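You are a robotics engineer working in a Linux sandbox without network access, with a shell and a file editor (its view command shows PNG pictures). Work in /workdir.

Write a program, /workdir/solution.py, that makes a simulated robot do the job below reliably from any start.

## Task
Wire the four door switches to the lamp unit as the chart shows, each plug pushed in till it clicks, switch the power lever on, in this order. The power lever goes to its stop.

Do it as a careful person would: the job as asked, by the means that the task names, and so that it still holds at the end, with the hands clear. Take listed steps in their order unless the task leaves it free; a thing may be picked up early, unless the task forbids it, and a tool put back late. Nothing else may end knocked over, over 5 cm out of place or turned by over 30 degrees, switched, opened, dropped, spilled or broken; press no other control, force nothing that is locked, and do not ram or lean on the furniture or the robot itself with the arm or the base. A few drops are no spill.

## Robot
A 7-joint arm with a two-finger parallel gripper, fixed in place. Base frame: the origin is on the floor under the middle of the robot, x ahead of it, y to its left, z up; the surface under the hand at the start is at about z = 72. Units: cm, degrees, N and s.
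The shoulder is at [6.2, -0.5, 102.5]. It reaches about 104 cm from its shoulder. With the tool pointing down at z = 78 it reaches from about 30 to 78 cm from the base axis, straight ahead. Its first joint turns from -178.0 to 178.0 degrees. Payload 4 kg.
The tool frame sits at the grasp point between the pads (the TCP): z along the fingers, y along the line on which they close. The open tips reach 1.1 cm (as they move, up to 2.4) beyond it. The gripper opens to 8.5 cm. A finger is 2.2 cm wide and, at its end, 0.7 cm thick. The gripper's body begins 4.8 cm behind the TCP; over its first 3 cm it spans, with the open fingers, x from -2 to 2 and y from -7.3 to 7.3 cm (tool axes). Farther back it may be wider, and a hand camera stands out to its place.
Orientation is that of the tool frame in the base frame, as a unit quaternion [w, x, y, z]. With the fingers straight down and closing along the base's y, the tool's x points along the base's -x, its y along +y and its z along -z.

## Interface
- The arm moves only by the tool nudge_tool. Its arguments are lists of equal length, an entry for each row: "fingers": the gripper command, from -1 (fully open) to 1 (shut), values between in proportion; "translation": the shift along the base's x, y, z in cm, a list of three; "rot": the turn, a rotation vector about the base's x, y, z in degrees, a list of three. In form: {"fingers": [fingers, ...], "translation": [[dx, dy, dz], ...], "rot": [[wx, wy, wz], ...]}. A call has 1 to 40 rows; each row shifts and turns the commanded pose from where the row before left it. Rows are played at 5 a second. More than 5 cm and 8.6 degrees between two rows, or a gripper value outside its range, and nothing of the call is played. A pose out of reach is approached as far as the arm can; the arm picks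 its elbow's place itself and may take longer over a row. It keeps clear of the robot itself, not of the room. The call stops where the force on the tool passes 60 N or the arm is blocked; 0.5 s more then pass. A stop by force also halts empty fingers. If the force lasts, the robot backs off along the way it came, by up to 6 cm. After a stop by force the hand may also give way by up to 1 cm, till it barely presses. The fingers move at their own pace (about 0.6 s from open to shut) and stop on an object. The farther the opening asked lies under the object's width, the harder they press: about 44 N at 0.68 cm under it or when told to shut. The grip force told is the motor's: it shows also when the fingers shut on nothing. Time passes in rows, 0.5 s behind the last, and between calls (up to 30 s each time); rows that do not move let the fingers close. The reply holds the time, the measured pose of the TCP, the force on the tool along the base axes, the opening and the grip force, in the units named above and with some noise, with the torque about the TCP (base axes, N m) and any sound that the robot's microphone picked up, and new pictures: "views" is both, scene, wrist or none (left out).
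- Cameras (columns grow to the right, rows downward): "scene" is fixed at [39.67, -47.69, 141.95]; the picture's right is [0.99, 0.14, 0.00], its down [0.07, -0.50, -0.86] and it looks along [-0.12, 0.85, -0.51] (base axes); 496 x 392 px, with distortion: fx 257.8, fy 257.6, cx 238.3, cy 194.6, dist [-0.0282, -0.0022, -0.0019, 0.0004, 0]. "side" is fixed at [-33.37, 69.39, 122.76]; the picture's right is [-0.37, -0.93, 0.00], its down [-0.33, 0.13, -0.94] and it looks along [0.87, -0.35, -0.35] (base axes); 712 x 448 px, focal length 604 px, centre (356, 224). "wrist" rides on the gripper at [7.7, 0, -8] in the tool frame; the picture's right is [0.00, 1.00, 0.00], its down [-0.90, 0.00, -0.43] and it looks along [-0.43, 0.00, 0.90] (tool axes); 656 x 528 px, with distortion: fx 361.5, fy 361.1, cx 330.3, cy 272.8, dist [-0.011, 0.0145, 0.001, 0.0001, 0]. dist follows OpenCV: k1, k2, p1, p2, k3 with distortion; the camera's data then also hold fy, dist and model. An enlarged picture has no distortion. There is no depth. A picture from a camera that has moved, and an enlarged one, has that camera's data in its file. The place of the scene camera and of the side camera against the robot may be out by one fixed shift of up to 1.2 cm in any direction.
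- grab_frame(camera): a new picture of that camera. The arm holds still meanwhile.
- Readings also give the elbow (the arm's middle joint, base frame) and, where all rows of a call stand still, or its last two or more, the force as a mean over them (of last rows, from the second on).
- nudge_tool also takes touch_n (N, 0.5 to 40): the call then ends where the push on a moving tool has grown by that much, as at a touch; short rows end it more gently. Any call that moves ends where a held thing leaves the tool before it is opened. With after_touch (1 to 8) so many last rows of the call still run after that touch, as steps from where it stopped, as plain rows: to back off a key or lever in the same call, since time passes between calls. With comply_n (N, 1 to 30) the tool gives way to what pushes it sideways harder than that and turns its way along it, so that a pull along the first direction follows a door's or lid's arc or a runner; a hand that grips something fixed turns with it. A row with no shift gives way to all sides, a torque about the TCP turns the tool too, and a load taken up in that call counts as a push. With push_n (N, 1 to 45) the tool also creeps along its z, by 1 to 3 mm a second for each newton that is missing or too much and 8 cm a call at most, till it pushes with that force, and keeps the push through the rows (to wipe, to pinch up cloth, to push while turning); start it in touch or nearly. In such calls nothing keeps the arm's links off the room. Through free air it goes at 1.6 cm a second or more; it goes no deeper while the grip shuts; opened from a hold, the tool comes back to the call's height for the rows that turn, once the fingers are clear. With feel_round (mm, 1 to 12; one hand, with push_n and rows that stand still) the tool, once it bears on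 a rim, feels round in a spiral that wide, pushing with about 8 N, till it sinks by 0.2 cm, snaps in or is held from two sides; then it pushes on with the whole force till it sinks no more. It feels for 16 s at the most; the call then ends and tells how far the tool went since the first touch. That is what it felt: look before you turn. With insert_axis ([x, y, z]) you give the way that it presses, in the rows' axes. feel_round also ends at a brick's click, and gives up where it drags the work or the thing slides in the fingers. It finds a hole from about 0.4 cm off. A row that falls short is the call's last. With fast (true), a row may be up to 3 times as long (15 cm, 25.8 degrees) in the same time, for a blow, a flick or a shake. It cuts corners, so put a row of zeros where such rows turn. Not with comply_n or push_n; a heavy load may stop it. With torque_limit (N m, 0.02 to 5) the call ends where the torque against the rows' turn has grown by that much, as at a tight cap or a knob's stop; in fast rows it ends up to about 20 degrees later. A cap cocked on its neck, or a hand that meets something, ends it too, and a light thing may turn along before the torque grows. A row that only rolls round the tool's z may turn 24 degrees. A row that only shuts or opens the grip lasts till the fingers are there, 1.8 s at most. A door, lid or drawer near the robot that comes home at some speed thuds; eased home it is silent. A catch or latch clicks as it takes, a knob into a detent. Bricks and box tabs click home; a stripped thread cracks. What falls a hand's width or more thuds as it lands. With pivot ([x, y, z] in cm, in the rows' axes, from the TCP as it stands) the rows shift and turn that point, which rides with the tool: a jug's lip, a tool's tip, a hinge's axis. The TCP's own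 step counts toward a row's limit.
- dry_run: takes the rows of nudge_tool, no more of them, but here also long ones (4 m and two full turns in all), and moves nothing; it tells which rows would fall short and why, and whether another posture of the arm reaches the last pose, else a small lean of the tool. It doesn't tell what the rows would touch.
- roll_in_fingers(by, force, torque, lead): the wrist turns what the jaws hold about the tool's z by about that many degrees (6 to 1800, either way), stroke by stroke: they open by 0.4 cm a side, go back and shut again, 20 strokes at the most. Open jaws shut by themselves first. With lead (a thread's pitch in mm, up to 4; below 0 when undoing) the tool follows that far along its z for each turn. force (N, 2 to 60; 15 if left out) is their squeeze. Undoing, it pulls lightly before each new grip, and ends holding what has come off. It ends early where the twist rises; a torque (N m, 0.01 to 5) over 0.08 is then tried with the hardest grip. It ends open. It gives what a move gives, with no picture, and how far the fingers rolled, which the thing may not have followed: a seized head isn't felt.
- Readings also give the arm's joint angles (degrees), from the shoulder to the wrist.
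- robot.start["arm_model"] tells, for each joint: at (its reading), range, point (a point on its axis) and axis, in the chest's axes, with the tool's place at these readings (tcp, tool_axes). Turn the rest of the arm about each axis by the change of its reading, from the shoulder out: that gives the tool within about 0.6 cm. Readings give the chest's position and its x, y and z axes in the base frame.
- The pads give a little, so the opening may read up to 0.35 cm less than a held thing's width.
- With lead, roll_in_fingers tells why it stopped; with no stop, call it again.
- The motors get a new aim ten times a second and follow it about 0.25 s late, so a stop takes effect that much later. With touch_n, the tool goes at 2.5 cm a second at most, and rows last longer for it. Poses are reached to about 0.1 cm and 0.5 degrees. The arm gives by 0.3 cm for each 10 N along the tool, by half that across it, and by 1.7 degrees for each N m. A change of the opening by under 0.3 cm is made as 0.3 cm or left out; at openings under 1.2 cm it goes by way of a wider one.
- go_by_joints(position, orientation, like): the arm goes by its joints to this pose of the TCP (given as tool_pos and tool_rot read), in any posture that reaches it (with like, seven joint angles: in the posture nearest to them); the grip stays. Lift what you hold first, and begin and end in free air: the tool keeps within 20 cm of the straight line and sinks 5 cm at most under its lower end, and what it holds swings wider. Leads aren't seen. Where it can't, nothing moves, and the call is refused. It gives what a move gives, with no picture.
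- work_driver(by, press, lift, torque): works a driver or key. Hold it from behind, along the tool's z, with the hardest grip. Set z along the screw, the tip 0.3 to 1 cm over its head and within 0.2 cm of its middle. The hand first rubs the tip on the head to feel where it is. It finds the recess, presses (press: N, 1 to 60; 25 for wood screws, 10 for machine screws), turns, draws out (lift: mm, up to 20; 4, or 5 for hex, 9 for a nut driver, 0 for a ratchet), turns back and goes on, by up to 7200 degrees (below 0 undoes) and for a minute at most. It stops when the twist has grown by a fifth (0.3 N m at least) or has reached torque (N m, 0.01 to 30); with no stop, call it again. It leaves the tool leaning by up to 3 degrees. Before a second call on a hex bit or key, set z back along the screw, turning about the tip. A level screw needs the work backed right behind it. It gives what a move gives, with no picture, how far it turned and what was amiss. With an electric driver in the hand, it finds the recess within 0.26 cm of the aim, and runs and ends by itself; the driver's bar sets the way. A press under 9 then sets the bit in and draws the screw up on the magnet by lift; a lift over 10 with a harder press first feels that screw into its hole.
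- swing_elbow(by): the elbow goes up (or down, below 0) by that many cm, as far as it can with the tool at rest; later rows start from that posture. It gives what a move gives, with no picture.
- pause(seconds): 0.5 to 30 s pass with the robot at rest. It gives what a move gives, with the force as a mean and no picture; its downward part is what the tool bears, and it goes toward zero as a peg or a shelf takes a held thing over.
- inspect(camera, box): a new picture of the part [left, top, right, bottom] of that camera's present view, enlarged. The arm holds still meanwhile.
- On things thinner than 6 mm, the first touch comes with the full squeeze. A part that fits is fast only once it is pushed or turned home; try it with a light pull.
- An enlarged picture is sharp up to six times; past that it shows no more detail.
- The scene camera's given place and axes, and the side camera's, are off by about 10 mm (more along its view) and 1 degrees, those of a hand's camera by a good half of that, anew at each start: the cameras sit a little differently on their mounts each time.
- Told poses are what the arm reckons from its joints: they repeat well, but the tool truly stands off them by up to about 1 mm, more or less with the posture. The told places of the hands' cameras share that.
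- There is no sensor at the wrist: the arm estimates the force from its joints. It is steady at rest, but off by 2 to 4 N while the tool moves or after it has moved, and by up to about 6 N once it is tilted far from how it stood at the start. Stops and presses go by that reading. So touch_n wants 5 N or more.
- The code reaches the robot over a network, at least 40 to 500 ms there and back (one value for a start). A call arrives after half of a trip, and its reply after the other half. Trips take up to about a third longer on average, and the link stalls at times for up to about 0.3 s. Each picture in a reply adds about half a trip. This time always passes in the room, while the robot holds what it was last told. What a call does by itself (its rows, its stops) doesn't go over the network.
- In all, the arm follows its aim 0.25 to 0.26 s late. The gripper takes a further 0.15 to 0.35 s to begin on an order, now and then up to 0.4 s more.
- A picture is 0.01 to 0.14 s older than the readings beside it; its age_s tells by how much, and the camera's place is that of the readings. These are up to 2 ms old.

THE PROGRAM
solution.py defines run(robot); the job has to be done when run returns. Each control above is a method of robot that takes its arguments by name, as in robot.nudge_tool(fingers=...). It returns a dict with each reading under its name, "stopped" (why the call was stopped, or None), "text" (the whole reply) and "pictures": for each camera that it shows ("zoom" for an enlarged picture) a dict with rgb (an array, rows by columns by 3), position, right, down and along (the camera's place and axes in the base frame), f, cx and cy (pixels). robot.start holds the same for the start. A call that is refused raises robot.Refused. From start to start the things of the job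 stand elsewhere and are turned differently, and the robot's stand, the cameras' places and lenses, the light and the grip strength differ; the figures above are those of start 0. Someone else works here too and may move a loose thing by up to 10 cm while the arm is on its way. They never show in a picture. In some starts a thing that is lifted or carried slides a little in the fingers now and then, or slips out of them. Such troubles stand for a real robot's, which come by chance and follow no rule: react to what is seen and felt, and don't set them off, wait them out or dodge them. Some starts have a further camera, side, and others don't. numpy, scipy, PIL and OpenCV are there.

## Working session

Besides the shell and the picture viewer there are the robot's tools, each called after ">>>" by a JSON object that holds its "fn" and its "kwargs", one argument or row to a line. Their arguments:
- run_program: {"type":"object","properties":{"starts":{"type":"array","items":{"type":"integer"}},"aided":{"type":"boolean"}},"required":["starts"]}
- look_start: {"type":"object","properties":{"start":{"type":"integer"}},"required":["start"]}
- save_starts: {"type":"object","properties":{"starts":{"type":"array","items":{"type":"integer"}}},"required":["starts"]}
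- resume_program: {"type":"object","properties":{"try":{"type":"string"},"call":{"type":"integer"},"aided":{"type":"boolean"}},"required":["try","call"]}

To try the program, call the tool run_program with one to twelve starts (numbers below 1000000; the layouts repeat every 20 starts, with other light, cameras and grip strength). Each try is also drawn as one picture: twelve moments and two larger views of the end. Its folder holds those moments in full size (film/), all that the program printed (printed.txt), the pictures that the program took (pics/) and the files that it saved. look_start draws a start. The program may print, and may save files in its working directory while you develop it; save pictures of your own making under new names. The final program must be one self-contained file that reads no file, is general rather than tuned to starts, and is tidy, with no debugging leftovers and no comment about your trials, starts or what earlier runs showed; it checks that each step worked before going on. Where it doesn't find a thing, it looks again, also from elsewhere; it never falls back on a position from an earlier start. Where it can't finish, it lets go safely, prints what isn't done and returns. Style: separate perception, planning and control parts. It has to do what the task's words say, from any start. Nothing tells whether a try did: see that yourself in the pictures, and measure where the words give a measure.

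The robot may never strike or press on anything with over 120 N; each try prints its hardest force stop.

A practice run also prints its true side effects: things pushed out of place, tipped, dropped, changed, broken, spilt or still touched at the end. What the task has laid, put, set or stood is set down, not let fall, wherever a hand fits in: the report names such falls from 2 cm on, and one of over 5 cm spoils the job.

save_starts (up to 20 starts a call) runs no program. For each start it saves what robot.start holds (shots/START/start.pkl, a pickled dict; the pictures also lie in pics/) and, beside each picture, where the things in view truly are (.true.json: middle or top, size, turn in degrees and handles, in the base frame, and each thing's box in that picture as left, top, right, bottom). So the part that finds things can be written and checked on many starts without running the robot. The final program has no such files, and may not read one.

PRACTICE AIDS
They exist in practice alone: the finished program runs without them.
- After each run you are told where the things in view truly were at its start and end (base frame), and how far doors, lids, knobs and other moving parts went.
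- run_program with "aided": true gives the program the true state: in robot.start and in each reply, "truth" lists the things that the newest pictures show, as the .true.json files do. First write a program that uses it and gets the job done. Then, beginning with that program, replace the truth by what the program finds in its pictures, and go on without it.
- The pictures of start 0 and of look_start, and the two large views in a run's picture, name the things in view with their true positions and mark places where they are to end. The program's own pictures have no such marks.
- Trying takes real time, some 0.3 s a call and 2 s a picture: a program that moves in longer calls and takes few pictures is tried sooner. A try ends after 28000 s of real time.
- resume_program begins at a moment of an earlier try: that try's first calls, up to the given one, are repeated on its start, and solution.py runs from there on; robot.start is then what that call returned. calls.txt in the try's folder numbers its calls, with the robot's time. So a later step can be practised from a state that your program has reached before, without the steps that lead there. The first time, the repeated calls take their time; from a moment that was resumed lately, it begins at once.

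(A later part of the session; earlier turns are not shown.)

```bash
cd /workdir; ./dev/build.sh; cat src/p0_common.py src/p1_view.py src/p2_station.py
```

```text
2151 solution.py
"""Wire four door switches to a lamp unit as the chart shows, then switch the power on.

Lengths are in cm, angles in degrees, forces in N. The work is done in the bench frame: its
origin is on the table under the middle of the lamp unit's front, x to the right, y away from
the robot, z up. A yaw is counted from +y, anticlockwise.
"""
from dataclasses import dataclass, field, replace
from functools import cached_property
from itertools import combinations, product

import cv2
import numpy as np
from scipy.ndimage import map_coordinates
from scipy.optimize import least_squares, linear_sum_assignment
from scipy.spatial.transform import Rotation as Rot

# ======================================================================================
# The parts' sizes, and geometry
# ======================================================================================

COLOURS = ("white", "red", "yellow", "green")
TABLE_Z = 72.0                              # rough height of the table in the base frame

BOX_SIZE = (16.8, 8.0, 7.2)                 # both boxes: width, depth, height
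SOCKET_X = np.array([-6.0, -2.0, 2.0, 6.0])
SOCKET_Z = 4.2
LAMP_ROW = (6.5, 7.6)                       # y and z of the four lamps on the lamp unit
SWITCH_ROW = (4.2, 8.0)                     # y and z of the four switches on the door box
LEVER_PIVOT = np.array([0.0, 2.33, 7.4])
LAMP_GREY = np.array([0.94, 1.0, 1.03])     # the lamp unit's colour in plain light
FITTINGS_TOP = 10.3                         # top of the lever and of the plungers

BODY = (1.6, 2.6, 1.3)                      # a plug's body: width, length, height
NOSE = (1.0, 1.2, 0.67)
BOOT_LENGTH = 0.85
NOSE_TIP = BODY[1] / 2 + NOSE[1]            # from the middle of the body
BOOT_END = BODY[1] / 2 + BOOT_LENGTH
CORD_LENGTH = 36.0                          # between the boots
CORD_RADIUS = 0.22
TAUT = 38.5                                 # between the middles of a lead's plugs when one draws the other
TRAIL = 8.6                                 # how far behind a level plug the other one hangs

CAMERA_PLACE = np.array([7.7, 0.0, -8.05])  # in the tool frame
CAMERA_AXIS = np.array([-0.429, 0.0, 0.9033])
SHOULDER = np.array([6.0, 0.0, 102.5])      # in the base frame
TOOL_LENGTH = 31.0                          # from the wrist's centre to the TCP

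UP = np.array([0.0, 0.0, 1.0])
FLAT = np.array([1.0, 1.0, 0.0])
FINGERS_DOWN = Rot.from_euler("ZY", [90, 180], degrees=True)


class GiveUp(Exception):
    """The job cannot go on."""


def vec(x, y, z=0.0):
    return np.array([x, y, z], float)


def norm(v):
    return np.linalg.norm(v, axis=-1)


def wrap(angle):
    return (angle + 180.0) % 360.0 - 180.0


def ahead(yaw):
    a = np.radians(yaw)
    return np.stack([-np.sin(a), np.cos(a), 0.0 * a], -1)


def yaw_of(direction):
    direction = np.asarray(direction)
    return np.degrees(np.arctan2(-direction[..., 0], direction[..., 1]))


def ramp(value, zero, one):
    return np.clip((value - zero) / (one - zero), 0.0, 1.0)


def attitude(yaw=0.0, pitch=0.0, roll=0.0):
    """Turn about z, then lean about the thing's own y (roll) and x (pitch, nose up)."""
    return Rot.from_euler("ZYX", [yaw, roll, pitch], degrees=True)


def corners(low, high):
    return np.array(list(product(*zip(low, high))), float)


@dataclass(frozen=True)
class Frame:
    """An upright frame, given in its parent."""
    origin: np.ndarray
    yaw: float

    @cached_property
    def rot(self):
        return attitude(self.yaw)

    def outer(self, points):
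        return np.asarray(points) @ self.rot.as_matrix().T + self.origin

    def inner(self, points):
        return (np.asarray(points) - self.origin) @ self.rot.as_matrix()


@dataclass(frozen=True)
class Pose:
    """A pose of the tool. With all angles zero the fingers point down, the camera on the robot's side."""
    pos: np.ndarray
    yaw: float = 0.0
    pitch: float = 0.0
    roll: float = 0.0

    @cached_property
    def rot(self):
        return attitude(self.yaw, self.pitch, self.roll) * FINGERS_DOWN

    def outer(self, points):
        return np.asarray(points) @ self.rot.as_matrix().T + self.pos

    def inner(self, points):
        return (np.asarray(points) - self.pos) @ self.rot.as_matrix()

    def moved(self, shift):
        return replace(self, pos=self.pos + shift)

    def at_height(self, z):
        return replace(self, pos=vec(self.pos[0], self.pos[1], z))


@dataclass(frozen=True)
class Plug:
    """A plug's pose: the middle of its body, and the way its nose points."""
    pos: np.ndarray
    yaw: float = 0.0
    pitch: float = 0.0
    roll: float = 0.0
    match: float = 0.0

    @cached_property
    def axes(self):
        return attitude(self.yaw, self.pitch, self.roll).as_matrix()

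    def along(self, distance):
        return self.pos + np.multiply.outer(distance, self.axes[:, 1])


def fingertip_reach(opening):
    """How far the fingertips stand beyond the TCP."""
    return 2.44 - 1.34 * (max(opening - 0.8, 0.0) / 7.7) ** 2


def finger_outline(opening):
    """One finger and its linkage as rows of (half-width in x, inner y, outer y, z), from the tip back."""
    y, tip = opening / 2, fingertip_reach(opening)
    return np.array([(1.1, y, y + 0.7, tip), (1.1, y, y + 1.4, tip - 1.8), (1.35, y, y + 1.6, tip - 3.7),
                     (1.95, y, y + 3.0, tip - 4.5), (1.95, y, y + 3.3, tip - 5.4),
                     (2.0, 0.0, 6.6 + opening / 12, -6.6), (2.0, 0.0, 6.6 + opening / 12, -7.8)])


@dataclass
class Station:
    """Where the fixed things stand. The boxes' frames are given in the bench frame."""
    frame: Frame
    boxes: dict = field(default_factory=dict)
    edge: float = 0.0                       # y of the table's front edge
    mount: np.ndarray = field(default_factory=lambda: np.zeros(6))   # the hand camera's mounting error
    tint: np.ndarray = field(default_factory=lambda: np.ones(3))     # the colour cast of its pictures

    def socket(self, box, index):
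        return self.boxes[box].outer(vec(SOCKET_X[index], 0.0, SOCKET_Z))

    def solids(self):
        """The boxes and their fittings as (low, high) corners."""
        width, depth, height = BOX_SIZE
        solids = []
        for name, box in self.boxes.items():
            half = 2.2 if name == "lamp" else 7.2
            for low, high in (((-width / 2, 0, 0), (width / 2, depth, height)),
                              ((-half, 1.4, height), (half, 4.4, FITTINGS_TOP))):
                points = box.outer(corners(low, high))
                solids.append((points.min(0), points.max(0)))
        return solids

    def row_span(self):
        """The x of the left and of the right end of the two boxes together."""
        xs = [box.origin[0] for box in self.boxes.values()]
        return min(xs) - BOX_SIZE[0] / 2, max(xs) + BOX_SIZE[0] / 2

    def beyond_row(self, x, allowance):
        """By how much more than the allowance x lies to either side of the boxes, where other work is kept."""
        left, right = self.row_span()
        return np.maximum(np.maximum(left - x, x - right) - allowance, 0.0)

    def in_front(self, point):
        left, right = self.row_span()
        return left < point[0] < right and point[1] < 0


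# ======================================================================================
# Perception: pictures
# ======================================================================================

def colour_maps(rgb):
    """How much each pixel looks like the table, like each lead, orange or black (0 to 1), and how light it is."""
    image = cv2.GaussianBlur(np.minimum(rgb / 255.0, 1.0).astype(np.float32), (0, 0), 0.7)
    hue, sat, val = cv2.split(cv2.cvtColor(image, cv2.COLOR_RGB2HSV))

    def hue_near(middle, half, soft):
        return ramp(np.abs(wrap(hue - middle)), half + soft, half)

    blue = (np.abs(hue - 200) < 16) & (sat > 0.28) & (val > 0.35)
    val = val / (np.median(val[blue]) if blue.mean() > 0.02 else 0.7)
    lit = ramp(val, 0.12, 0.22)
    overexposed_blue = ramp(image[..., 1:].min(-1), 0.85, 0.93) * ramp(sat, 0.13, 0.22)
    return {
        "light": val,
        "table": np.maximum(hue_near(200, 16, 8) * ramp(sat, 0.19, 0.29) * ramp(val, 0.3, 0.45), overexposed_blue),
        "red": hue_near(356, 15, 6) * ramp(sat, 0.25, 0.45) * lit,
        "orange": hue_near(26, 9, 4) * ramp(sat, 0.45, 0.6) * lit,
        "yellow": hue_near(52, 15, 5) * ramp(sat, 0.33, 0.55) * lit,
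        "green": hue_near(135, 28, 14) * ramp(sat, 0.25, 0.42) * lit,
        "white": ramp(sat, 0.36, 0.22) * ramp(val, 0.55, 0.8) * (1 - overexposed_blue),
        "black": ramp(val, 0.75, 0.55) * np.maximum(ramp(sat, 0.45, 0.3), ramp(val, 0.3, 0.2)),
    }


@dataclass(frozen=True)
class Shot:
    """A picture of the hand camera as it came, with the hand's place in the base frame."""
    picture: dict
    tool_pos: np.ndarray
    tool_rot: Rot
    opening: float


class View:
    """A shot with its camera placed in the bench frame."""

    def __init__(self, shot, station):
        self.shot, self.station = shot, station
        picture = shot.picture
        self.rgb = picture["rgb"]
        self.size = np.array(self.rgb.shape[1::-1])
        told = Rot.from_matrix(np.array([picture["right"], picture["down"], picture["along"]], float).T)
        self.pos = station.frame.inner(np.asarray(picture["position"]) + told.apply(station.mount[:3]))
        self.axes = (station.frame.rot.inv() * told * Rot.from_rotvec(station.mount[3:])).as_matrix()
        self.focal = np.array([picture["f"], picture.get("fy", picture["f"])], float)
        self.centre = np.array([picture["cx"], picture["cy"]], float)
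        self.dist = np.array(picture.get("dist", np.zeros(5)), float)

    @cached_property
    def maps(self):
        return colour_maps(self.rgb / self.station.tint)

    @cached_property
    def grey(self):
        return cv2.cvtColor(self.rgb, cv2.COLOR_RGB2GRAY).astype(np.float32)

    def project(self, points):
        local = (np.asarray(points) - self.pos) @ self.axes
        depth = np.maximum(local[..., 2], 0.3)
        x, y = local[..., 0] / depth, local[..., 1] / depth
        k1, k2, p1, p2, _ = self.dist
        near = x * x + y * y < 2.5
        r2 = (x * x + y * y) * near
        gain = 1 + r2 * (k1 + r2 * k2)
        bent = np.stack([x * gain + near * (2 * p1 * x * y + p2 * (r2 + 2 * x * x)),
                         y * gain + near * (2 * p2 * x * y + p1 * (r2 + 2 * y * y))], -1)
        return bent * self.focal + self.centre

    def scale(self, point):
        """Pixels to a cm at that point."""
        return self.focal[0] / max((point - self.pos) @ self.axes[:, 2], 0.3)

    def sample(self, image, points):
        """The image's values at a grid of points in space; zero outside of the picture."""
        pixels = self.project(points).astype(np.float32)
        return cv2.remap(image, pixels[..., 0], pixels[..., 1], cv2.INTER_LINEAR)

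    def paint(self, mask, points):
        hull = cv2.convexHull(np.clip(self.project(points), -2e4, 2e4).round().astype(np.int32))
        cv2.fillConvexPoly(mask, hull, 1)

    @cached_property
    def fingers(self):
        """Mask of the pixels that the hand itself covers."""
        mask = np.zeros(self.rgb.shape[:2], np.uint8)
        outline = finger_outline(self.shot.opening)
        for side, pair in product((-1, 1), zip(outline[:-1], outline[1:])):
            local = np.concatenate([corners((-x, side * inner, z), (x, side * outer, z))
                                    for x, inner, outer, z in pair])
            self.paint(mask, self.station.frame.inner(self.shot.tool_pos + self.shot.tool_rot.apply(local)))
        return mask

    @cached_property
    def clear(self):
        """1 where neither the hand nor a box is in the picture, else 0."""
        mask = cv2.dilate(self.fingers, np.ones((21, 21), np.uint8))
        for low, high in self.station.solids():
            self.paint(mask, corners(low, high))
        return (1 - mask).astype(np.float32)


class Sheet:
    """A grid of points on a plane, to lay pictures out on."""

    def __init__(self, origin, across, upward, span_u, span_v, step):
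        self.step = step
        self.low = np.array([span_u[0], span_v[0]], float)
        u, v = np.meshgrid(np.arange(*span_u, step), np.arange(*span_v, step))
        self.points = origin + u[..., None] * across + v[..., None] * upward

    @classmethod
    def level(cls, span_x, span_y, z, step):
        return cls(vec(0, 0, z), vec(1, 0), vec(0, 1), span_x, span_y, step)

    @classmethod
    def front(cls, box, span_x, span_z, step):
        return cls(box.origin, box.rot.apply([1, 0, 0]), UP, span_x, span_z, step)

    def place(self, cells):
        """The plane's own coordinates of (column, row) pairs."""
        return self.low + np.asarray(cells) * self.step

    def read(self, image, places, outside=0.0):
        cells = (np.asarray(places)[..., :2] - self.low) / self.step
        return map_coordinates(image, [cells[..., 1], cells[..., 0]], order=1, cval=outside)

    def disc(self, diameter):
        size = int(diameter / self.step) // 2 * 2 + 1
        return cv2.getStructuringElement(cv2.MORPH_ELLIPSE, (size, size))

    def distances(self, mask):
        """From each cell to the nearest one of the mask."""
        return np.minimum(cv2.distanceTransform((~mask).astype(np.uint8), cv2.DIST_L2, 5), 999) * self.step

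    def blobs(self, mask, smallest, largest):
        _, _, stats, middles = cv2.connectedComponentsWithStats(mask.astype(np.uint8))
        areas = stats[1:, cv2.CC_STAT_AREA] * self.step ** 2
        return self.place(middles[1:][(areas >= smallest) & (areas <= largest)])


# ======================================================================================
# Perception: the bench, the boxes and the chart
# ======================================================================================

def find_bench(shots):
    """A frame on the table's front edge, straight in front of the robot; None if no edge shows."""
    base = Station(Frame(vec(0, 0, TABLE_Z), 0.0))
    sheet = Sheet.level((-110, 110), (-110, 110), 0.0, 0.5)
    for shot in shots:
        view = View(shot, base)
        blue = (view.sample(view.maps["table"], sheet.points) > 0.5).astype(np.uint8)
        blue = cv2.morphologyEx(blue, cv2.MORPH_OPEN, sheet.disc(2.5))
        seen = cv2.erode((view.sample(view.grey, sheet.points) > 0).astype(np.uint8), sheet.disc(3.0))
        border = cv2.morphologyEx(blue, cv2.MORPH_GRADIENT, sheet.disc(1.0)) & blue & seen
        points = sheet.points[border > 0]
        if len(points) < 200:
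            continue
        yaws = np.arange(-180.0, 180.0, 0.5)
        depths = points @ ahead(yaws).T
        edges = np.percentile(depths, 0.5, axis=0)
        on_edge = (depths < edges + 0.8).sum(0) * (edges > 10)
        best = on_edge.argmax()
        if on_edge[best] > 30:
            return Frame(ahead(yaws[best]) * edges[best] + TABLE_Z * UP, yaws[best])
    return None


def row_of_four(places):
    """The middle and the yaw of four places that stand in a row as the sockets do, or None."""
    best, found = 0.9, None
    for first, last in combinations(sorted(places, key=lambda p: p[0]), 2):
        length = norm(last - first)
        if abs(length - np.ptp(SOCKET_X)) > 1.2 or abs(last[1] - first[1]) > 0.5 * length:
            continue
        wanted = np.linspace(first, last, 4)
        miss = norm(wanted[:, None] - places[None]).min(1).max()
        if miss < best:
            across = last - first
            best, found = miss, (wanted.mean(0), np.degrees(np.arctan2(across[1], across[0])))
    return found


def find_boxes(view):
    """Rough frames of the boxes in view: the lamp unit by its lamps, the door box by its switches."""
    boxes = {}
    for name, mark, (y, z), width, area in (("lamp", "orange", LAMP_ROW, 0.3, (0.25, 2.5)),
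                                            ("door", "black", SWITCH_ROW, 1.3, (6.0, 18.0))):
        sheet = Sheet.level((-60, 60), (-10, 60), z, 0.12)
        mask = (view.sample(view.maps[mark] * view.clear, sheet.points) > 0.5).astype(np.uint8)
        if name == "door":
            mask = cv2.morphologyEx(mask, cv2.MORPH_CLOSE, sheet.disc(0.4))
        row = row_of_four(sheet.blobs(cv2.morphologyEx(mask, cv2.MORPH_OPEN, sheet.disc(width)), *area))
        if row is not None:
            boxes[name] = Frame(vec(*row[0]) - y * ahead(row[1]), row[1])
    return boxes


def hole_contrast(sheet, light):
    """How much darker than its frame a socket's hole would be at each cell."""
    def mean(width, height):
        return cv2.blur(light, (int(width / sheet.step) | 1, int(height / sheet.step) | 1))

    return (mean(2.1, 1.9) * 3.99 - mean(1.4, 1.2) * 1.68) / 2.31 - mean(0.9, 0.7)


def hole_middle(sheet, light, rough):
    """The middle of the dark hole near that place on the sheet, or None."""
    for _ in range(3):
        offset = np.abs(sheet.place(np.stack(np.indices(light.shape)[::-1], -1)) - rough)
        core = (offset < (0.35, 0.28)).all(-1)
        window = (offset < (0.8, 0.68)).all(-1)
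        rim = (offset < (1.0, 0.9)).all(-1) & ~window
        if not core.any() or light[rim].min() <= 0:
            return None
        dark, bright = np.median(light[core]), np.median(light[rim])
        if bright < 1.2 * dark:
            return None
        weight = ramp(light, 0.35 * dark + 0.65 * bright, 0.65 * dark + 0.35 * bright) * window
        rows, columns = np.indices(light.shape)
        rough = sheet.place([np.average(columns, weights=weight), np.average(rows, weights=weight)])
    return rough if 0.6 < weight.sum() * sheet.step ** 2 < 1.6 else None


def find_sockets(view, box, slack):
    """Where the box's sockets show, on the front that its frame gives: {index: point}."""
    sheet = Sheet.front(box, (-9 - slack, 9 + slack), (SOCKET_Z - 2 - slack, SOCKET_Z + 2 + slack), 0.05)
    light = view.sample(view.grey * (1 - view.fingers), sheet.points)
    seen = cv2.erode((light > 0).astype(np.uint8), sheet.disc(2.4))
    contrast = hole_contrast(sheet, np.log(light + 10)) * seen
    eased = cv2.dilate(contrast, sheet.disc(0.5))
    shifts, warps = np.arange(-slack, slack, 0.1), np.linspace(-0.09, 0.09, 9) * slack
    x, z, stretch, slope = (grid.reshape(-1, 1) for grid in np.meshgrid(shifts, shifts, warps, warps))
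    places = np.stack([x + SOCKET_X * (1 + stretch), SOCKET_Z + z + SOCKET_X * slope], -1)
    best = places[(sheet.read(eased, places) + 0.1 * sheet.read(contrast, places)).sum(1).argmax()]
    holes = {index: hole_middle(sheet, light, place) for index, place in enumerate(best)}
    return {index: box.outer(vec(hole[0], 0, hole[1])) for index, hole in holes.items() if hole is not None}


def centred_on_lamp(station):
    """The same station with the bench frame moved to the lamp unit."""
    lamp = station.boxes["lamp"]
    boxes = {name: Frame(lamp.inner(box.origin), box.yaw - lamp.yaw) for name, box in station.boxes.items()}
    frame = Frame(station.frame.outer(lamp.origin), station.frame.yaw + lamp.yaw)
    return replace(station, frame=frame, boxes=boxes, edge=lamp.inner(vec(0, station.edge))[1])


def adjust(station, sightings):
    """Fit the boxes' frames, the table's height and the camera's mount to sightings of the sockets."""
    def varied(change):
        boxes = {name: Frame(box.origin + vec(x, y, change[6]), box.yaw + yaw)
                 for (name, box), (x, y, yaw) in zip(station.boxes.items(), change[7:].reshape(-1, 3))}
        return replace(station, boxes=boxes, mount=station.mount + change[:6])

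    def misses(change):
        trial, rows = varied(change), []
        for shot, name, pixels in sightings:
            view = View(shot, trial)
            points = {index: trial.socket(name, index) for index in pixels}
            rows += [(view.project(points[i]) - pixels[i]) / view.scale(points[i]) for i in pixels]
        return np.concatenate(rows)

    def with_priors(change):
        mount = (station.mount + change[:6]) / [0.6, 0.6, 0.6, 0.012, 0.012, 0.012]
        return np.concatenate([misses(change), 0.02 * mount, 0.02 * change[6:7], 0.001 * change[7:]])

    change = np.zeros(7 + 3 * len(station.boxes))
    for softness in (0.5, 0.15):
        change = least_squares(with_priors, change, loss="cauchy", f_scale=softness, x_scale="jac").x
    return centred_on_lamp(varied(change)), np.percentile(np.abs(misses(change)), 80)


def calibrate(station, shots):
    """Refine the station from shots of the sockets, two frontal ones first; also tells the misfit in cm."""
    for batch, slack in ((shots[:2], 2.4), (shots[:2], 1.0), (shots, 1.0), (shots, 0.3)):
        sightings = []
        for view, name in product([View(shot, station) for shot in batch], station.boxes):
            holes = find_sockets(view, station.boxes[name], slack)
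            if len(holes) >= (2 if slack < 1.5 else 3):
                sightings.append((view.shot, name, {index: view.project(point) for index, point in holes.items()}))
        if not sightings:
            return station, np.inf
        station, misfit = adjust(station, sightings)
    enough = all(sum(name == box for _, name, _ in sightings) >= 3 for box in station.boxes)
    return station, misfit if enough else np.inf


def colour_cast(view):
    """The pictures' tint, as it shows on the lamp unit's grey top."""
    top = Sheet.level((-7.5, 7.5), (0.3, 5.0), BOX_SIZE[2], 0.1)
    tint = np.median(view.sample(view.rgb, top.points), (0, 1)) / LAMP_GREY
    return np.clip(tint / max(tint[1], 1.0), 0.75, 1.3)


def glyph(ink):
    """The writing in a patch (positive where inked), cut out and brought to a standard size."""
    ink = ramp(ink, *np.percentile(ink, (30, 97)) + (0, 1e-3)).astype(np.float32)
    _, labels, stats, _ = cv2.connectedComponentsWithStats((ink > 0.5).astype(np.uint8))
    tall = np.flatnonzero(stats[1:, cv2.CC_STAT_HEIGHT] > 0.3 * ink.shape[0]) + 1
    if not len(tall):
        return np.zeros(32 * 32)
    rows, columns = np.nonzero(np.isin(labels, tall))
    cut = cv2.resize(ink[rows.min():rows.max() + 1, columns.min():columns.max() + 1], (32, 32))
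    cut = cv2.GaussianBlur(cut, (0, 0), 1.0).ravel()
    cut -= cut.mean()
    return cut / (norm(cut) + 1e-6)


def socket_labels(view, name):
    """The writing over each of a box's sockets."""
    labels = []
    for x in SOCKET_X:
        sheet = Sheet.front(view.station.boxes[name], (x - 1.6, x + 1.6), (5.35, 7.05), 0.04)
        light = view.sample(view.grey, sheet.points)[::-1]
        labels.append(glyph(light if name == "lamp" else -light))
    return np.array(labels)


def chart_bar(mask, sheet):
    """The left and the right end of the longest level bar in a mask, or None."""
    mask = cv2.morphologyEx((mask > 0.5).astype(np.uint8), cv2.MORPH_OPEN, sheet.disc(0.6))
    count, labels = cv2.connectedComponents(mask)
    longest, ends = 10.0, None
    for label in range(1, count):
        places = sheet.place(np.argwhere(labels == label)[:, ::-1])
        if np.ptp(places[:, 0]) > longest:
            slope, height = np.polyfit(places[:, 0], places[:, 1], 1)
            if abs(slope) < 0.5 and np.std(places[:, 1] - slope * places[:, 0]) < 0.8:
                xs = np.array([places[:, 0].min(), places[:, 0].max()])
                longest, ends = np.ptp(xs), np.stack([xs, height + slope * xs], -1)
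    return ends


def chart_rows(light, sheet, bars, colours, labels):
    """Read the cells at both ends of the bars, given the rows' colours from the top down."""
    on_chart = [(end, row) for row, colour in enumerate(colours) if colour in bars for end in (0, 1)]
    on_sheet = np.concatenate([bars[colour] for colour in colours if colour in bars])
    to_sheet, _ = cv2.findHomography(np.float32(on_chart), np.float32(on_sheet))
    if to_sheet is None:
        return 0.0, None
    wiring, worst = {colour: {} for colour in colours}, 1.0
    for name, middle in (("door", -0.172), ("lamp", 1.172)):
        written = []
        for row in range(4):
            cell = np.stack(np.meshgrid(middle + np.linspace(-0.14, 0.14, 80), row + np.linspace(-0.34, 0.34, 44)), -1)
            written.append(glyph(-sheet.read(light, cv2.perspectiveTransform(cell, to_sheet))))
        likeness = np.array(written) @ labels[name].T
        _, sockets = linear_sum_assignment(-likeness)
        worst = min(worst, likeness[range(4), sockets].min())
        for colour, index in zip(colours, sockets):
            wiring[colour][name] = int(index)
    return worst, wiring


def read_chart(view, labels):
    """The wiring as {colour: {box: socket index}}, or None if the chart does not read clearly."""
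    sheet = Sheet(vec(0, 27, 0), vec(1, 0), vec(0, 0.45, 0.89), (-55, 32), (0, 40), 0.08)
    bars = {colour: chart_bar(view.sample(view.maps[colour], sheet.points), sheet)
            for colour in COLOURS if colour != "white"}
    if any(bar is None for bar in bars.values()):
        return None
    order = sorted(bars, key=lambda colour: -bars[colour][:, 1].mean())
    light = view.sample(view.grey, sheet.points)
    readings = [chart_rows(light, sheet, bars, order[:row] + ["white"] + order[row:], labels) for row in range(4)]
    likeness, wiring = max(readings, key=lambda reading: reading[0])
    return wiring if likeness > 0.6 else None
```

```bash
cd /workdir; cat src/p5_arm.py src/p6_job.py
```

```text
# ======================================================================================
# Control: the arm
# ======================================================================================

OPEN, SHUT = 8.5, 0.0


class Arm:
    """Moves the tool through poses of the bench frame and takes its pictures."""

    def __init__(self, robot):
        self.robot, self.station = robot, None
        self.reading = robot.start
        self.opening = OPEN
        self.last_shot = self.shot()
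        self.joints = Joints(robot.start)
        self.clicked = False            # whether a plug was heard to go home
        self.popped = False             # whether one was heard to come out of its socket

    @property
    def tool_rot(self):
        return Rot.from_quat(np.roll(self.reading["tool_rot"], -1))

    @property
    def pose(self):
        frame = self.station.frame
        yaw, roll, pitch = (frame.rot.inv() * self.tool_rot * FINGERS_DOWN.inv()).as_euler("ZYX", degrees=True)
        return Pose(frame.inner(self.reading["tool_pos"]), yaw, pitch, roll)

    @property
    def width(self):
        return self.reading["grip_width"]

    @property
    def force(self):
        return self.station.frame.rot.inv().apply(self.reading.get("mean force", self.reading["ft_force"]))

    @property
    def stopped(self):
        return bool(self.reading["stopped"])

    def heard(self, sound):
        return any(sound in line for line in self.reading["text"].splitlines() if line.startswith("heard"))

    def is_at(self, pose, within=0.5):
        return norm(self.pose.pos - pose.pos) < within and (pose.rot * self.pose.rot.inv()).magnitude() < 0.05

    def advance(self, start, yaw):
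        """How far the tool has come from a pose along that yaw."""
        return (self.pose.pos - start.pos) @ ahead(yaw)

    def shot(self, picture=None):
        picture = self.reading["pictures"]["wrist"] if picture is None else picture
        return Shot(picture, np.array(self.reading["tool_pos"], float), self.tool_rot, self.width)

    def rows(self, path, step, turn=7.2):
        """Rows of (shift, turn) in the base frame that lead from the present pose through the path."""
        way, to_base = way_through(self.pose, path, step, turn), self.station.frame.rot
        return [(to_base.apply(b.pos - a.pos), to_base.apply((b.rot * a.rot.inv()).as_rotvec(degrees=True)))
                for a, b in zip(way, way[1:])]

    def play(self, rows, **options):
        for first in range(0, len(rows), 40):
            shifts, turns = np.transpose(rows[first:first + 40], (1, 0, 2)).tolist()
            self.reading = self.robot.nudge_tool(fingers=[1 - 2 * self.opening / OPEN] * len(shifts),
                                                 translation=shifts, rot=turns, **options)
            self.clicked |= self.heard("snap")
            self.popped |= self.heard("pop")
            if self.stopped or "out of reach" in self.reading["text"]:
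                break

    def move(self, *path, step=4.0, **options):
        self.play(self.rows(path, step), **options)

    def shift(self, by, step, **options):
        """Shift the commanded pose, whatever load the tool is under."""
        count = int(norm(by) / step) + 1
        self.play([(self.station.frame.rot.apply(by) / count, np.zeros(3))] * count, **options)

    def push(self, way, length, force):
        """Push along a way until the force has grown by that much, and ease off."""
        start = self.pose.pos
        self.shift(length * way, 0.15, touch_n=force)
        unspent = length - (self.pose.pos - start) @ way
        if not self.stopped and unspent > 0.6:
            self.shift((0.4 - unspent) * way, 0.3)

    def rest(self, rows=1, **options):
        self.play([(np.zeros(3), np.zeros(3))] * rows, **options)

    def settle(self, pose):
        """Close in on a pose. The corrections are damped, as the joints overshoot on tiny steps."""
        self.move(pose, step=1.0)
        for _ in range(2):
            if not self.is_at(pose, 0.06):
                self.play([(0.6 * shift, 0.6 * turn) for shift, turn in self.rows([pose], 1.0)])

    def grip(self, opening):
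        self.opening = opening
        self.rest(3)

    def look(self):
        self.rest(views="wrist")
        self.last_shot = self.shot()
        return View(self.last_shot, self.station)

    def look_closely(self, point_in_tool, zoom):
        """An enlarged view around a point that rides with the tool."""
        shot = self.last_shot
        view = View(shot, self.station)
        pixel = view.project(self.station.frame.inner(shot.tool_pos + shot.tool_rot.apply(point_in_tool)))
        half = view.size / zoom / 2
        pixel = np.clip(pixel, half, view.size - half)
        reply = self.robot.inspect(camera="wrist", box=[int(edge) for edge in (*(pixel - half), *(pixel + half))])
        return View(self.shot(reply["pictures"]["zoom"]), self.station)

    def can_follow(self, path):
        """Whether the robot says that it can go over to the path and along it from its present posture."""
        path = path[::1 + len(path) // 26] + path[-1:]
        shifts, turns = np.transpose(self.rows(overhead(self.pose, path[0]) + path, 99.0, 90.0), (1, 0, 2)).tolist()
        try:
            return "would fall short" not in self.robot.dry_run(fingers=[0] * len(shifts), translation=shifts, rot=turns)
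        except self.robot.Refused:
            return True

    def prepare(self, path):
        """Change the arm's posture if its joints could not follow the path; tells whether they can now."""
        def leeway(postures, start):
            return self.joints.leeway(postures, frame, way_through(start, overhead(start, path[0]) + path, 5.0, 15.0))

        frame, angles = self.station.frame, np.array([self.reading["joint angles"]], float)
        present = leeway(angles, self.pose)[0] if self.can_follow(path) else -np.inf
        if present > 10:
            return True
        home = Pose(vec(frame.inner(SHOULDER)[0], self.station.edge + 8, 36))
        postures = self.joints.postures(frame, home)
        room = leeway(postures, home)
        merit = np.minimum(room, 30) - 0.03 * norm(postures - angles)
        better = [postures[index] for index in np.argsort(-merit) if room[index] > max(present + 4, 0)]
        if better:
            self.move(self.pose.at_height(max(self.pose.pos[2], TRAVEL_Z)), step=3.0)
            self.move(home)
        taken = []
        for posture in better[:40]:
            if len(taken) < 3 and all(norm(posture - other) > 60 for other in taken) and self.take_posture(home, posture):
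                if self.can_follow(path):
                    return True
                taken.append(posture)
        return self.can_follow(path)

    def take_posture(self, pose, angles):
        frame = self.station.frame
        try:
            self.reading = self.robot.go_by_joints(
                position=frame.outer(pose.pos).tolist(), like=angles.tolist(),
                orientation=np.roll((frame.rot * pose.rot).as_quat(), 1).tolist())
        except self.robot.Refused:
            return False
        return True

    def travel(self, goal, opening=OPEN, then=()):
        """Take the empty hand up, over and down to a pose, ready for the path to follow; tells whether it is."""
        if not self.prepare([goal, *then]) and then:
            return False
        raised, *rest = overhead(self.pose, goal)
        if not self.is_at(raised):
            self.move(raised, step=3.0)
        self.opening = opening
        self.move(*rest)
        return self.is_at(goal)


# ======================================================================================
# Control: the job
# ======================================================================================

class Job:
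    AIMS = ((0, 0), (0, 0.22), (0.22, 0), (-0.22, 0), (0, -0.22))       # sideways and up, to find a hole
    TWISTS = (0, -50, 50)                                       # to try in turn while plugs land on their sides

    def __init__(self, robot):
        self.arm = Arm(robot)
        self.scene = None
        self.wiring = None
        self.filled = {}                # (box, index) -> colour
        self.last_seen = {}             # colour -> where its loose plugs last lay
        self.on_side = {colour: [] for colour in COLOURS}       # where its plugs were found on their sides
        self.layouts = {colour: [] for colour in COLOURS}       # how its lead has been laid out so far
        self.switched_on = False

    @property
    def station(self):
        return self.arm.station

    def room(self, colour, planned=()):
        """The room for handling a lead, as it is or as it will be once the planned leads are in."""
        filled = {place: other for other in planned for place in self.wiring[other].items()}
        return Room(self.station, self.scene, {**filled, **self.filled}, colour, self.open_places(colour))

    def view_from(self, pose):
        self.arm.travel(pose)
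        return self.arm.look()

    def open_places(self, colour):
        return [place for place in self.wiring[colour].items() if place not in self.filled]

    # ---- finding out where things are

    def find_station(self):
        start = self.arm.robot.start
        frame = find_bench([self.arm.last_shot] + [self.arm.shot(picture) for picture in start["pictures"].values()])
        if frame is None:
            raise GiveUp("the bench was not found")
        self.arm.station = Station(frame)
        boxes = {}
        for x, y, z in ((0, 8, 36), (0, 14, 28), (-18, 10, 32), (18, 10, 32), (-32, 6, 36), (32, 6, 36)):
            boxes.update(find_boxes(self.view_from(Pose(vec(x, y, z)))))
            if len(boxes) == 2:
                self.arm.station = centred_on_lamp(Station(frame, boxes))
                return
        raise GiveUp("the lamp unit and the door switches were not found")

    def measure_sockets(self):
        """Calibrate on the sockets; returns the writing over each of them."""
        survey = self.arm.last_shot
        for tolerance in (0.08, 0.13, 0.2):
            shots = [self.view_from(pose).shot for pose in calibration_poses(self.station)]
            self.arm.station, misfit = calibrate(self.station, shots + [survey])
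            if misfit < tolerance:
                names = sorted(self.station.boxes, key=lambda name: self.station.boxes[name].origin[0])
                fronts = {name: View(shot, self.station) for name, shot in zip(names, shots)}
                self.station.tint = colour_cast(fronts["lamp"])
                return {name: socket_labels(view, name) for name, view in fronts.items()}
        raise GiveUp("the sockets could not be measured")

    def read_wiring(self, labels):
        middle = np.mean(self.station.row_span())
        for shift, distance in ((0, 52), (-12, 54), (12, 54), (0, 44), (-24, 54), (24, 54)):
            view = self.view_from(looking_at(self.station, vec(middle + shift, 34, 16), distance, 0, 40))
            self.wiring = read_chart(view, labels)
            if self.wiring:
                return
        raise GiveUp("the chart could not be read")

    def overview(self, target):
        self.scene.add(self.view_from(looking_at(self.station, target, 34, 0, -10)))

    def survey_table(self):
        self.scene = Scene.empty(self.station)
        for target in overview_targets(self.station)[:4]:
            self.overview(target)
        self.note_plugs()

    def note_plugs(self):
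        self.last_seen.update({colour: np.mean([plug.pos for plug in plugs[:2]], 0)
                               for colour, plugs in self.scene.plugs.items() if plugs})

    def loose_plugs(self, colour):
        """The plugs of that colour on the table, leaving out what is really a plug in its socket."""
        def in_socket(plug):
            sockets = [self.station.socket(*place) for place, owner in self.filled.items() if owner == colour]
            return any(norm(np.cross(socket - 1.3 * vec(0, 1) - view.pos, plug.pos - view.pos))
                       < 1.5 * norm(plug.pos - view.pos) for socket in sockets for view in self.scene.views)

        plugs = [plug for plug in self.scene.plugs[colour] if not in_socket(plug)]
        return plugs[:len(self.open_places(colour))]

    def search(self, colour):
        """Look afresh for the lead's loose plugs, from one place after another until all are seen."""
        self.scene = self.scene.renewed()
        near = self.last_seen.get(colour, np.zeros(3))
        for target in sorted(overview_targets(self.station), key=lambda target: norm(target - near)):
            self.overview(target)
            plugs = self.loose_plugs(colour)
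            if len(plugs) == len(self.open_places(colour)) and plugs[-1].match > 0.7:
                break
        self.note_plugs()
        return plugs

    # ---- handling a lead

    def lower_onto(self, pose):
        """Bring the fingertips down to a pose, gently for the last part; tells how far above it they stopped."""
        self.arm.move(pose.moved(6 * UP), step=3.0)
        self.arm.move(pose.moved(1.6 * UP), step=1.0, touch_n=12)
        if not self.arm.stopped:
            self.arm.move(pose, step=0.25, touch_n=7)
        return self.arm.pose.pos[2] - pose.pos[2]

    def let_go(self, opening):
        self.arm.grip(opening)
        self.arm.move(self.arm.pose.at_height(TRAVEL_Z), step=2.0)

    def pick(self, room, plug, grasp, path):
        """Grip a lying plug after a close look, ready for the path to follow. Returns the hold, or None."""
        arm, pitch, roll = self.arm, grasp.pose.pitch, grasp.pose.roll
        if not arm.travel(grasp.pose.at_height(TRAVEL_Z), grasp.opening, [grasp.pose, *path]):
            return None
        view = arm.look()
        seen = refine_plug(view, room.colour, plug)
        if seen.match < 0.6 or norm(seen.pos - plug.pos) > 1.2:
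            return None
        grasp = grasp_of(seen, pitch, roll, grasp.opening)
        if between_fingers(view, room.colour, grasp.pose, grasp.opening):
            grasp = grasp_of(seen, pitch, roll, grasp.opening, tip_height=0.5 - abs(roll) / 80)
        if room.clearance(grasp.pose, grasp.opening) < 0.1:
            return None
        if self.lower_onto(grasp.pose) < 0.5:
            if arm.stopped:
                arm.shift(0.15 * UP, 0.2)
            arm.grip(SHUT)
            if BODY[2] - 0.15 < arm.width < BODY[0] + 0.25:
                return Hold.of(arm.pose, seen)
        self.let_go(grasp.opening)
        return None

    @property
    def holding(self):
        return self.arm.width > BODY[2] - 0.3

    def carry(self, route):
        """Tells whether the held plug came all the way. Where its cord snags, the hand gives way."""
        arm = self.arm
        arm.move(*route, step=2.0, touch_n=14)
        if arm.stopped:
            nearest = np.argmin([norm(pose.pos - arm.pose.pos) for pose in route])
            arm.move(route[max(nearest - 1, 0)], step=1.0, touch_n=14)
        return arm.is_at(route[-1])

    def checked_hold(self, room, hold, place):
        """The hold as a close look shows it, or None if the plug cannot go into the socket from it."""
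        pose = self.arm.pose
        seen = self.holding and held_plug(self.arm.look_closely(hold.offset, 2.6), room.colour, hold.plug_at(pose))
        if not seen:
            return None
        hold = Hold.of(pose, seen)
        home = before_socket(self.station, place, hold, -NOSE[1])
        fits = reach_margin(self.station, home) > -1 and room.clearance(home, BODY[0]) > 0.05
        return hold if fits and abs(hold.roll) < 15 else None       # one held by its edges would be pushed out

    def put_down(self, colour, hold):
        arm = self.arm
        plug = hold.plug_at(arm.pose)
        if self.holding:
            low = hold.pose_for(plug.pos * FLAT + BODY[2] / 2 * UP, plug.yaw, min(plug.pitch, 0) / 2, upright=True)
            arm.move(low.moved(1.5 * UP), step=1.0, touch_n=12)
            arm.move(low, step=0.3, touch_n=7)
        self.let_go(3.0)
        self.last_seen[colour] = plug.pos

    def lay_aside(self, room, hold, aim, distance):
        """Lay the held plug down about that far away, where it will be easy to pick up in the aim's room."""
        if self.holding:
            plug = hold.plug_at(self.arm.pose)
            spot = spot_to_lay(aim, plug, distance)
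            self.carry(carry_route(room, hold, plug, *spot))
        self.put_down(room.colour, hold)

    def insert(self, place, hold):
        """Feel for the socket with the held plug and push; tells whether the plug has gone into it at all."""
        arm, yaw = self.arm, self.station.boxes[place[0]].yaw
        for sideways, up in self.AIMS:
            ready = before_socket(self.station, place, hold, 0.5).moved(sideways * ahead(yaw - 90) + up * UP)
            arm.settle(ready)
            arm.clicked = False
            arm.shift(2.2 * ahead(yaw), 0.12, touch_n=11)
            if not arm.clicked and self.holding and arm.advance(ready, yaw) > 0.83:
                arm.push(ahead(yaw), 4.0, 32)
            if arm.clicked or not self.holding or arm.advance(ready, yaw) > 2.0:
                return True
            arm.shift(-(arm.advance(ready, yaw) + 0.2) * ahead(yaw), 0.2)
        return False

    def press_from_behind(self, place):
        """Push on the back of a plug that is part way in, the fingers astride its boot; tells whether it clicked."""
        arm, socket, yaw = self.arm, self.station.socket(*place), self.station.boxes[place[0]].yaw
        behind = fingers_on(socket - (NOSE_TIP + BODY[1] / 2 + 1.1) * ahead(yaw), yaw, 5, SOCKET_Z - 0.9)
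        if not arm.travel(behind.at_height(TRAVEL_Z), 2.6, [behind]):
            return False
        self.lower_onto(behind)
        arm.grip(1.0)
        arm.clicked = False
        arm.shift(1.5 * ahead(yaw), 0.15, touch_n=8)
        if not arm.clicked:
            arm.push(ahead(yaw), 4.5, 38)
        arm.shift(-0.4 * ahead(yaw), 0.2)
        self.let_go(2.6)
        return arm.clicked

    def deliver(self, room, hold, route, place):
        """Carry the held plug along the route and push it home; tells whether it clicked in."""
        arm = self.arm
        for _ in range(2):
            checked = self.carry(route) and self.checked_hold(room, hold, place)
            if not checked:
                break
            hold, approach = checked, approach_to(self.station, place, checked, arm.pose)
            arm.move(*approach, step=1.0, touch_n=14)
            if self.insert(place, hold):
                self.let_go(2.8)
                self.filled[place] = room.colour
                if not arm.clicked:
                    self.check_sockets()
                return place in self.filled
            route = [*approach[::-1], route[-1]]
        self.lay_aside(room, hold, room, 4.0)
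        return False

    def plug_in(self, room, plug, grasp, place, route_for):
        """Pick a plug up, take it along the route for its hold and push it home; tells whether it clicked in."""
        arm, hold = self.arm, Hold.of(grasp.pose, plug)
        route = route_for(hold, plug)
        hold = self.pick(room, plug, grasp, route + approach_to(self.station, place, hold, route[-1]))
        if hold is None:
            return False
        if arm.width < BODY[0] - 0.09:
            self.on_side[room.colour].append(plug.pos)
            self.let_go(grasp.opening)
            return False
        return self.deliver(room, hold, route_for(hold, hold.plug_at(arm.pose)), place)

    def choose_layout(self, room, pose, plug, partner):
        """The best layout that the arm can follow from that grip on the plug, or None."""
        hold, tried = Hold.of(pose, plug), self.layouts[room.colour]
        twist = self.TWISTS[len(self.on_side[room.colour]) % len(self.TWISTS)]
        for layout in layouts(room, self.wiring[room.colour].items(), tried, twist):
            route = layout.route(room, hold, plug, partner)
            if self.arm.prepare([pose, *route, *approach_to(self.station, layout.place, hold, route[-1])]):
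                tried.append(layout)
                return layout
        return None

    def plug_in_first(self, room, plug, grasp, partner):
        layout = self.choose_layout(room, grasp.pose, plug, partner)
        if layout is None or not self.plug_in(room, plug, grasp, layout.place,
                                              lambda hold, held: layout.route(room, hold, held, partner)):
            return False
        self.last_seen[room.colour] = layout.spot
        return True

    def plug_in_second(self, room, plug, grasp):
        place, = room.places
        return self.plug_in(room, plug, grasp, place, lambda hold, held: route_to_socket(room, hold, held, place))

    def start_over(self, colour, partner):
        """Pull out the lead's one seated plug and lay the lead out anew, as its other plug is not to be had."""
        arm, place = self.arm, next(place for place, owner in self.filled.items() if owner == colour)
        del self.filled[place]
        room, yaw = self.room(colour), self.station.boxes[place[0]].yaw
        seated = Plug(self.station.socket(*place) - BODY[1] / 2 * ahead(yaw), yaw)
        pose = fingers_on(seated.along(-PAD_SETBACK), yaw, 10, SOCKET_Z - 0.55)
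        drawn = replace(seated, pos=seated.along(-5.0))
        layout = self.choose_layout(room, pose.moved(drawn.pos - seated.pos), drawn, partner)
        if layout and arm.travel(pose.at_height(TRAVEL_Z), 2.8) and self.lower_onto(pose) < 0.5:
            hold = Hold.of(arm.pose, seated)
            arm.grip(SHUT)
            arm.shift(drawn.pos - seated.pos, 0.3, touch_n=30)
            arm.popped = False
            if self.holding and not arm.stopped:
                self.deliver(room, hold, layout.route(room, hold, drawn, partner), layout.place)
                self.last_seen[colour] = layout.spot
                return
        self.let_go(2.8)
        self.filled[place] = colour
        self.check_sockets()

    def lay_out_anew(self, room, plug, grasp, partner):
        """Lay the lead out by a plug that is of no use for a socket as it lies, to get at its other plug."""
        layout = self.choose_layout(room, grasp.pose, plug, partner)
        hold = layout and self.pick(room, plug, grasp, layout.route(room, Hold.of(grasp.pose, plug), plug, partner))
        if hold:
            self.carry(layout.route(room, hold, plug, partner))
            self.lay_aside(room, hold, room, 4.0)

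    def move_aside(self, room, aim, plug, grasp):
        """Pick a plug up and lay it down where it suits the aim's room, drawing the rest of its lead along."""
        spot = spot_to_lay(aim, plug, 15.0)
        hold = self.pick(room, plug, grasp, carry_route(room, Hold.of(grasp.pose, plug), plug, *spot))
        if hold is not None:
            self.lay_aside(room, hold, aim, 15.0)

    def drag(self, room, drag):
        """Pinch the cord, pull it along just over the table and let it go."""
        arm, pose = self.arm, plan_pinch(room, drag.point, drag.yaw)
        if not arm.travel(pose.at_height(TRAVEL_Z), PINCH_OPENING, [pose, *drag.path(pose)]):
            return
        view = arm.look()
        found = locate_cord(view, room.colour, drag.point, drag.yaw)
        pose = found and plan_pinch(room, *found)
        if not pose or between_fingers(view, room.colour, pose, PINCH_OPENING):
            return
        arm.move(pose.at_height(TRAVEL_Z))
        if self.lower_onto(pose.moved(-0.2 * UP)) < 0.7:
            arm.shift(0.12 * UP, 0.2)
            arm.grip(SHUT)
            if 0.08 < arm.width < 0.6:
                arm.move(*drag.path(arm.pose), step=1.2)
        self.let_go(PINCH_OPENING)

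    def free(self, colour, plug, plugs, tried, planned=()):
        """Pull on the cord so that the plug comes to lie where it can be picked up; tells whether there was a way."""
        partner = next((other for other in plugs if other is not plug), None)
        self.overview(plug.along(-8) * FLAT)
        room, aim = self.room(colour), self.room(colour, planned)
        cord = trace_cord(self.scene.cord(colour), self.scene.sheet, plug.along(-BOOT_END), plug.yaw + 180)
        drag = plan_drag(room, aim, plug, cord, partner, tried)
        if drag is not None:
            tried.append(drag.point)
            self.drag(room, drag)
            self.last_seen[colour] = plug.pos + drag.pull / 2
        return drag is not None

    def make_way(self, colour, planned):
        """Bring a lead's plugs out from where the planned leads will hang over them."""
        tried, plugs = [], self.loose_plugs(colour)
        for attempt in range(4):
            room, aim = self.room(colour), self.room(colour, planned)
            awkward = [plug for plug in plugs if aim.in_the_way(plug)]
            if not awkward:
                return
            grasps = ((plug, plan_grasp(room, plug)) for plug in awkward + (plugs if attempt == 0 else []))
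            movable = next(((plug, grasp) for plug, grasp in grasps if grasp), None)
            if movable:
                self.move_aside(room, aim, *movable)
            else:
                self.free(colour, awkward[0], plugs, tried, planned)
            plugs = self.search(colour)

    def wire(self, colour):
        def times_at(plug, places):
            return sum(norm(plug.pos - place) < 1.2 for place in places)

        def partner_of(plug):
            return next((other.pos for other in plugs if other is not plug), plug.pos)

        tried, failures = [], []
        for _ in range(12):
            if self.arm.popped:
                self.check_sockets()
            if not self.open_places(colour):
                return
            plugs = self.search(colour)
            room = self.room(colour)
            grasps = [(plug, plan_grasp(room, plug)) for plug in plugs if times_at(plug, failures) < 2]
            grasps = sorted((option for option in grasps if option[1]), key=lambda option: awkwardness(*option))
            flat = [(plug, grasp) for plug, grasp in grasps if not times_at(plug, self.on_side[colour][-2:])]
            if flat:
                plug, grasp = flat[0]
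                if not (self.plug_in_second(room, plug, grasp) if len(room.places) == 1
                        else self.plug_in_first(room, plug, grasp, partner_of(plug))):
                    failures.append(plug.pos)
            elif len(room.places) == 1:
                over_the_edge = vec(self.last_seen[colour][0], self.station.edge - 2)
                self.start_over(colour, plugs[0].pos if plugs else over_the_edge)
            elif grasps:
                failures.append(grasps[0][0].pos)
                self.lay_out_anew(room, *grasps[0], partner_of(grasps[0][0]))
            elif not any(self.free(colour, plug, plugs, tried) for plug in plugs):
                return

    def check_sockets(self):
        """Look at every plug that should be in, press home those that stand out and strike off those that are gone."""
        self.arm.popped = False
        for name, box in self.station.boxes.items():
            doubtful = [place for place in self.filled if place[0] == name]
            for turn, pitch in ((0, -10), (30, 0), (-30, 0)):
                if not doubtful:
                    break
                view = self.view_from(looking_at(self.station, box.outer(vec(0, -2, SOCKET_Z)), 24, box.yaw + turn, pitch))
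                for place in list(doubtful):
                    depth, showing = seated_depth(view, self.filled[place], self.station.socket(*place), box.yaw)
                    if showing > 0.45 and (depth < 0.3 or (depth < 1.1 and self.press_from_behind(place))):
                        doubtful.remove(place)
            for place in doubtful:
                self.last_seen[self.filled.pop(place)] = self.station.socket(*place)

    # ---- the lever

    def switch_on(self):
        arm = self.arm
        start = Pose(LEVER_PIVOT + vec(-3.4, 0, 4.0))
        for _ in range(3):
            arm.travel(start.at_height(TRAVEL_Z), SHUT, [start, start.moved(vec(3.3, 0))])
            arm.move(start, step=0.5, touch_n=7)
            arm.shift(vec(3.3, 0), 0.1, touch_n=9)
            arm.shift(vec(-1.0, 0), 0.3)
            lean = lever_lean(self.view_from(looking_at(self.station, LEVER_PIVOT + 2.3 * UP, 22, 0, -15)))
            if lean is not None and lean > 0.5:
                self.switched_on = True
                return

    def withdraw(self):
        """Set down whatever is held and take the hand up."""
        if self.station is None:
            return
        if self.arm.opening == SHUT and self.arm.width > 0.1:
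            self.arm.move(self.arm.pose.at_height(3.0), step=0.5, touch_n=7)
        self.let_go(3.0)

    def unwired(self):
        return [colour for colour in COLOURS if self.wiring is None or self.open_places(colour)]

    def run(self):
        self.find_station()
        self.read_wiring(self.measure_sockets())
        self.survey_table()
        order = wiring_order(self.wiring, self.scene, self.station)
        for rank, colour in enumerate(order[1:], 1):
            self.make_way(colour, order[:rank])
        for _ in range(3):
            for colour in order:
                self.wire(colour)
            self.check_sockets()
            if not self.unwired():
                self.switch_on()
                return


def run(robot):
    job = Job(robot)
    try:
        job.run()
    except (GiveUp, robot.Refused) as reason:
        print("Stopped:", reason)
        job.withdraw()
    for colour in job.unwired():
        print(f"Not done: the {colour} lead is not plugged in at both ends.")
    if not job.switched_on:
        print("Not done: the power is not switched on.")
```

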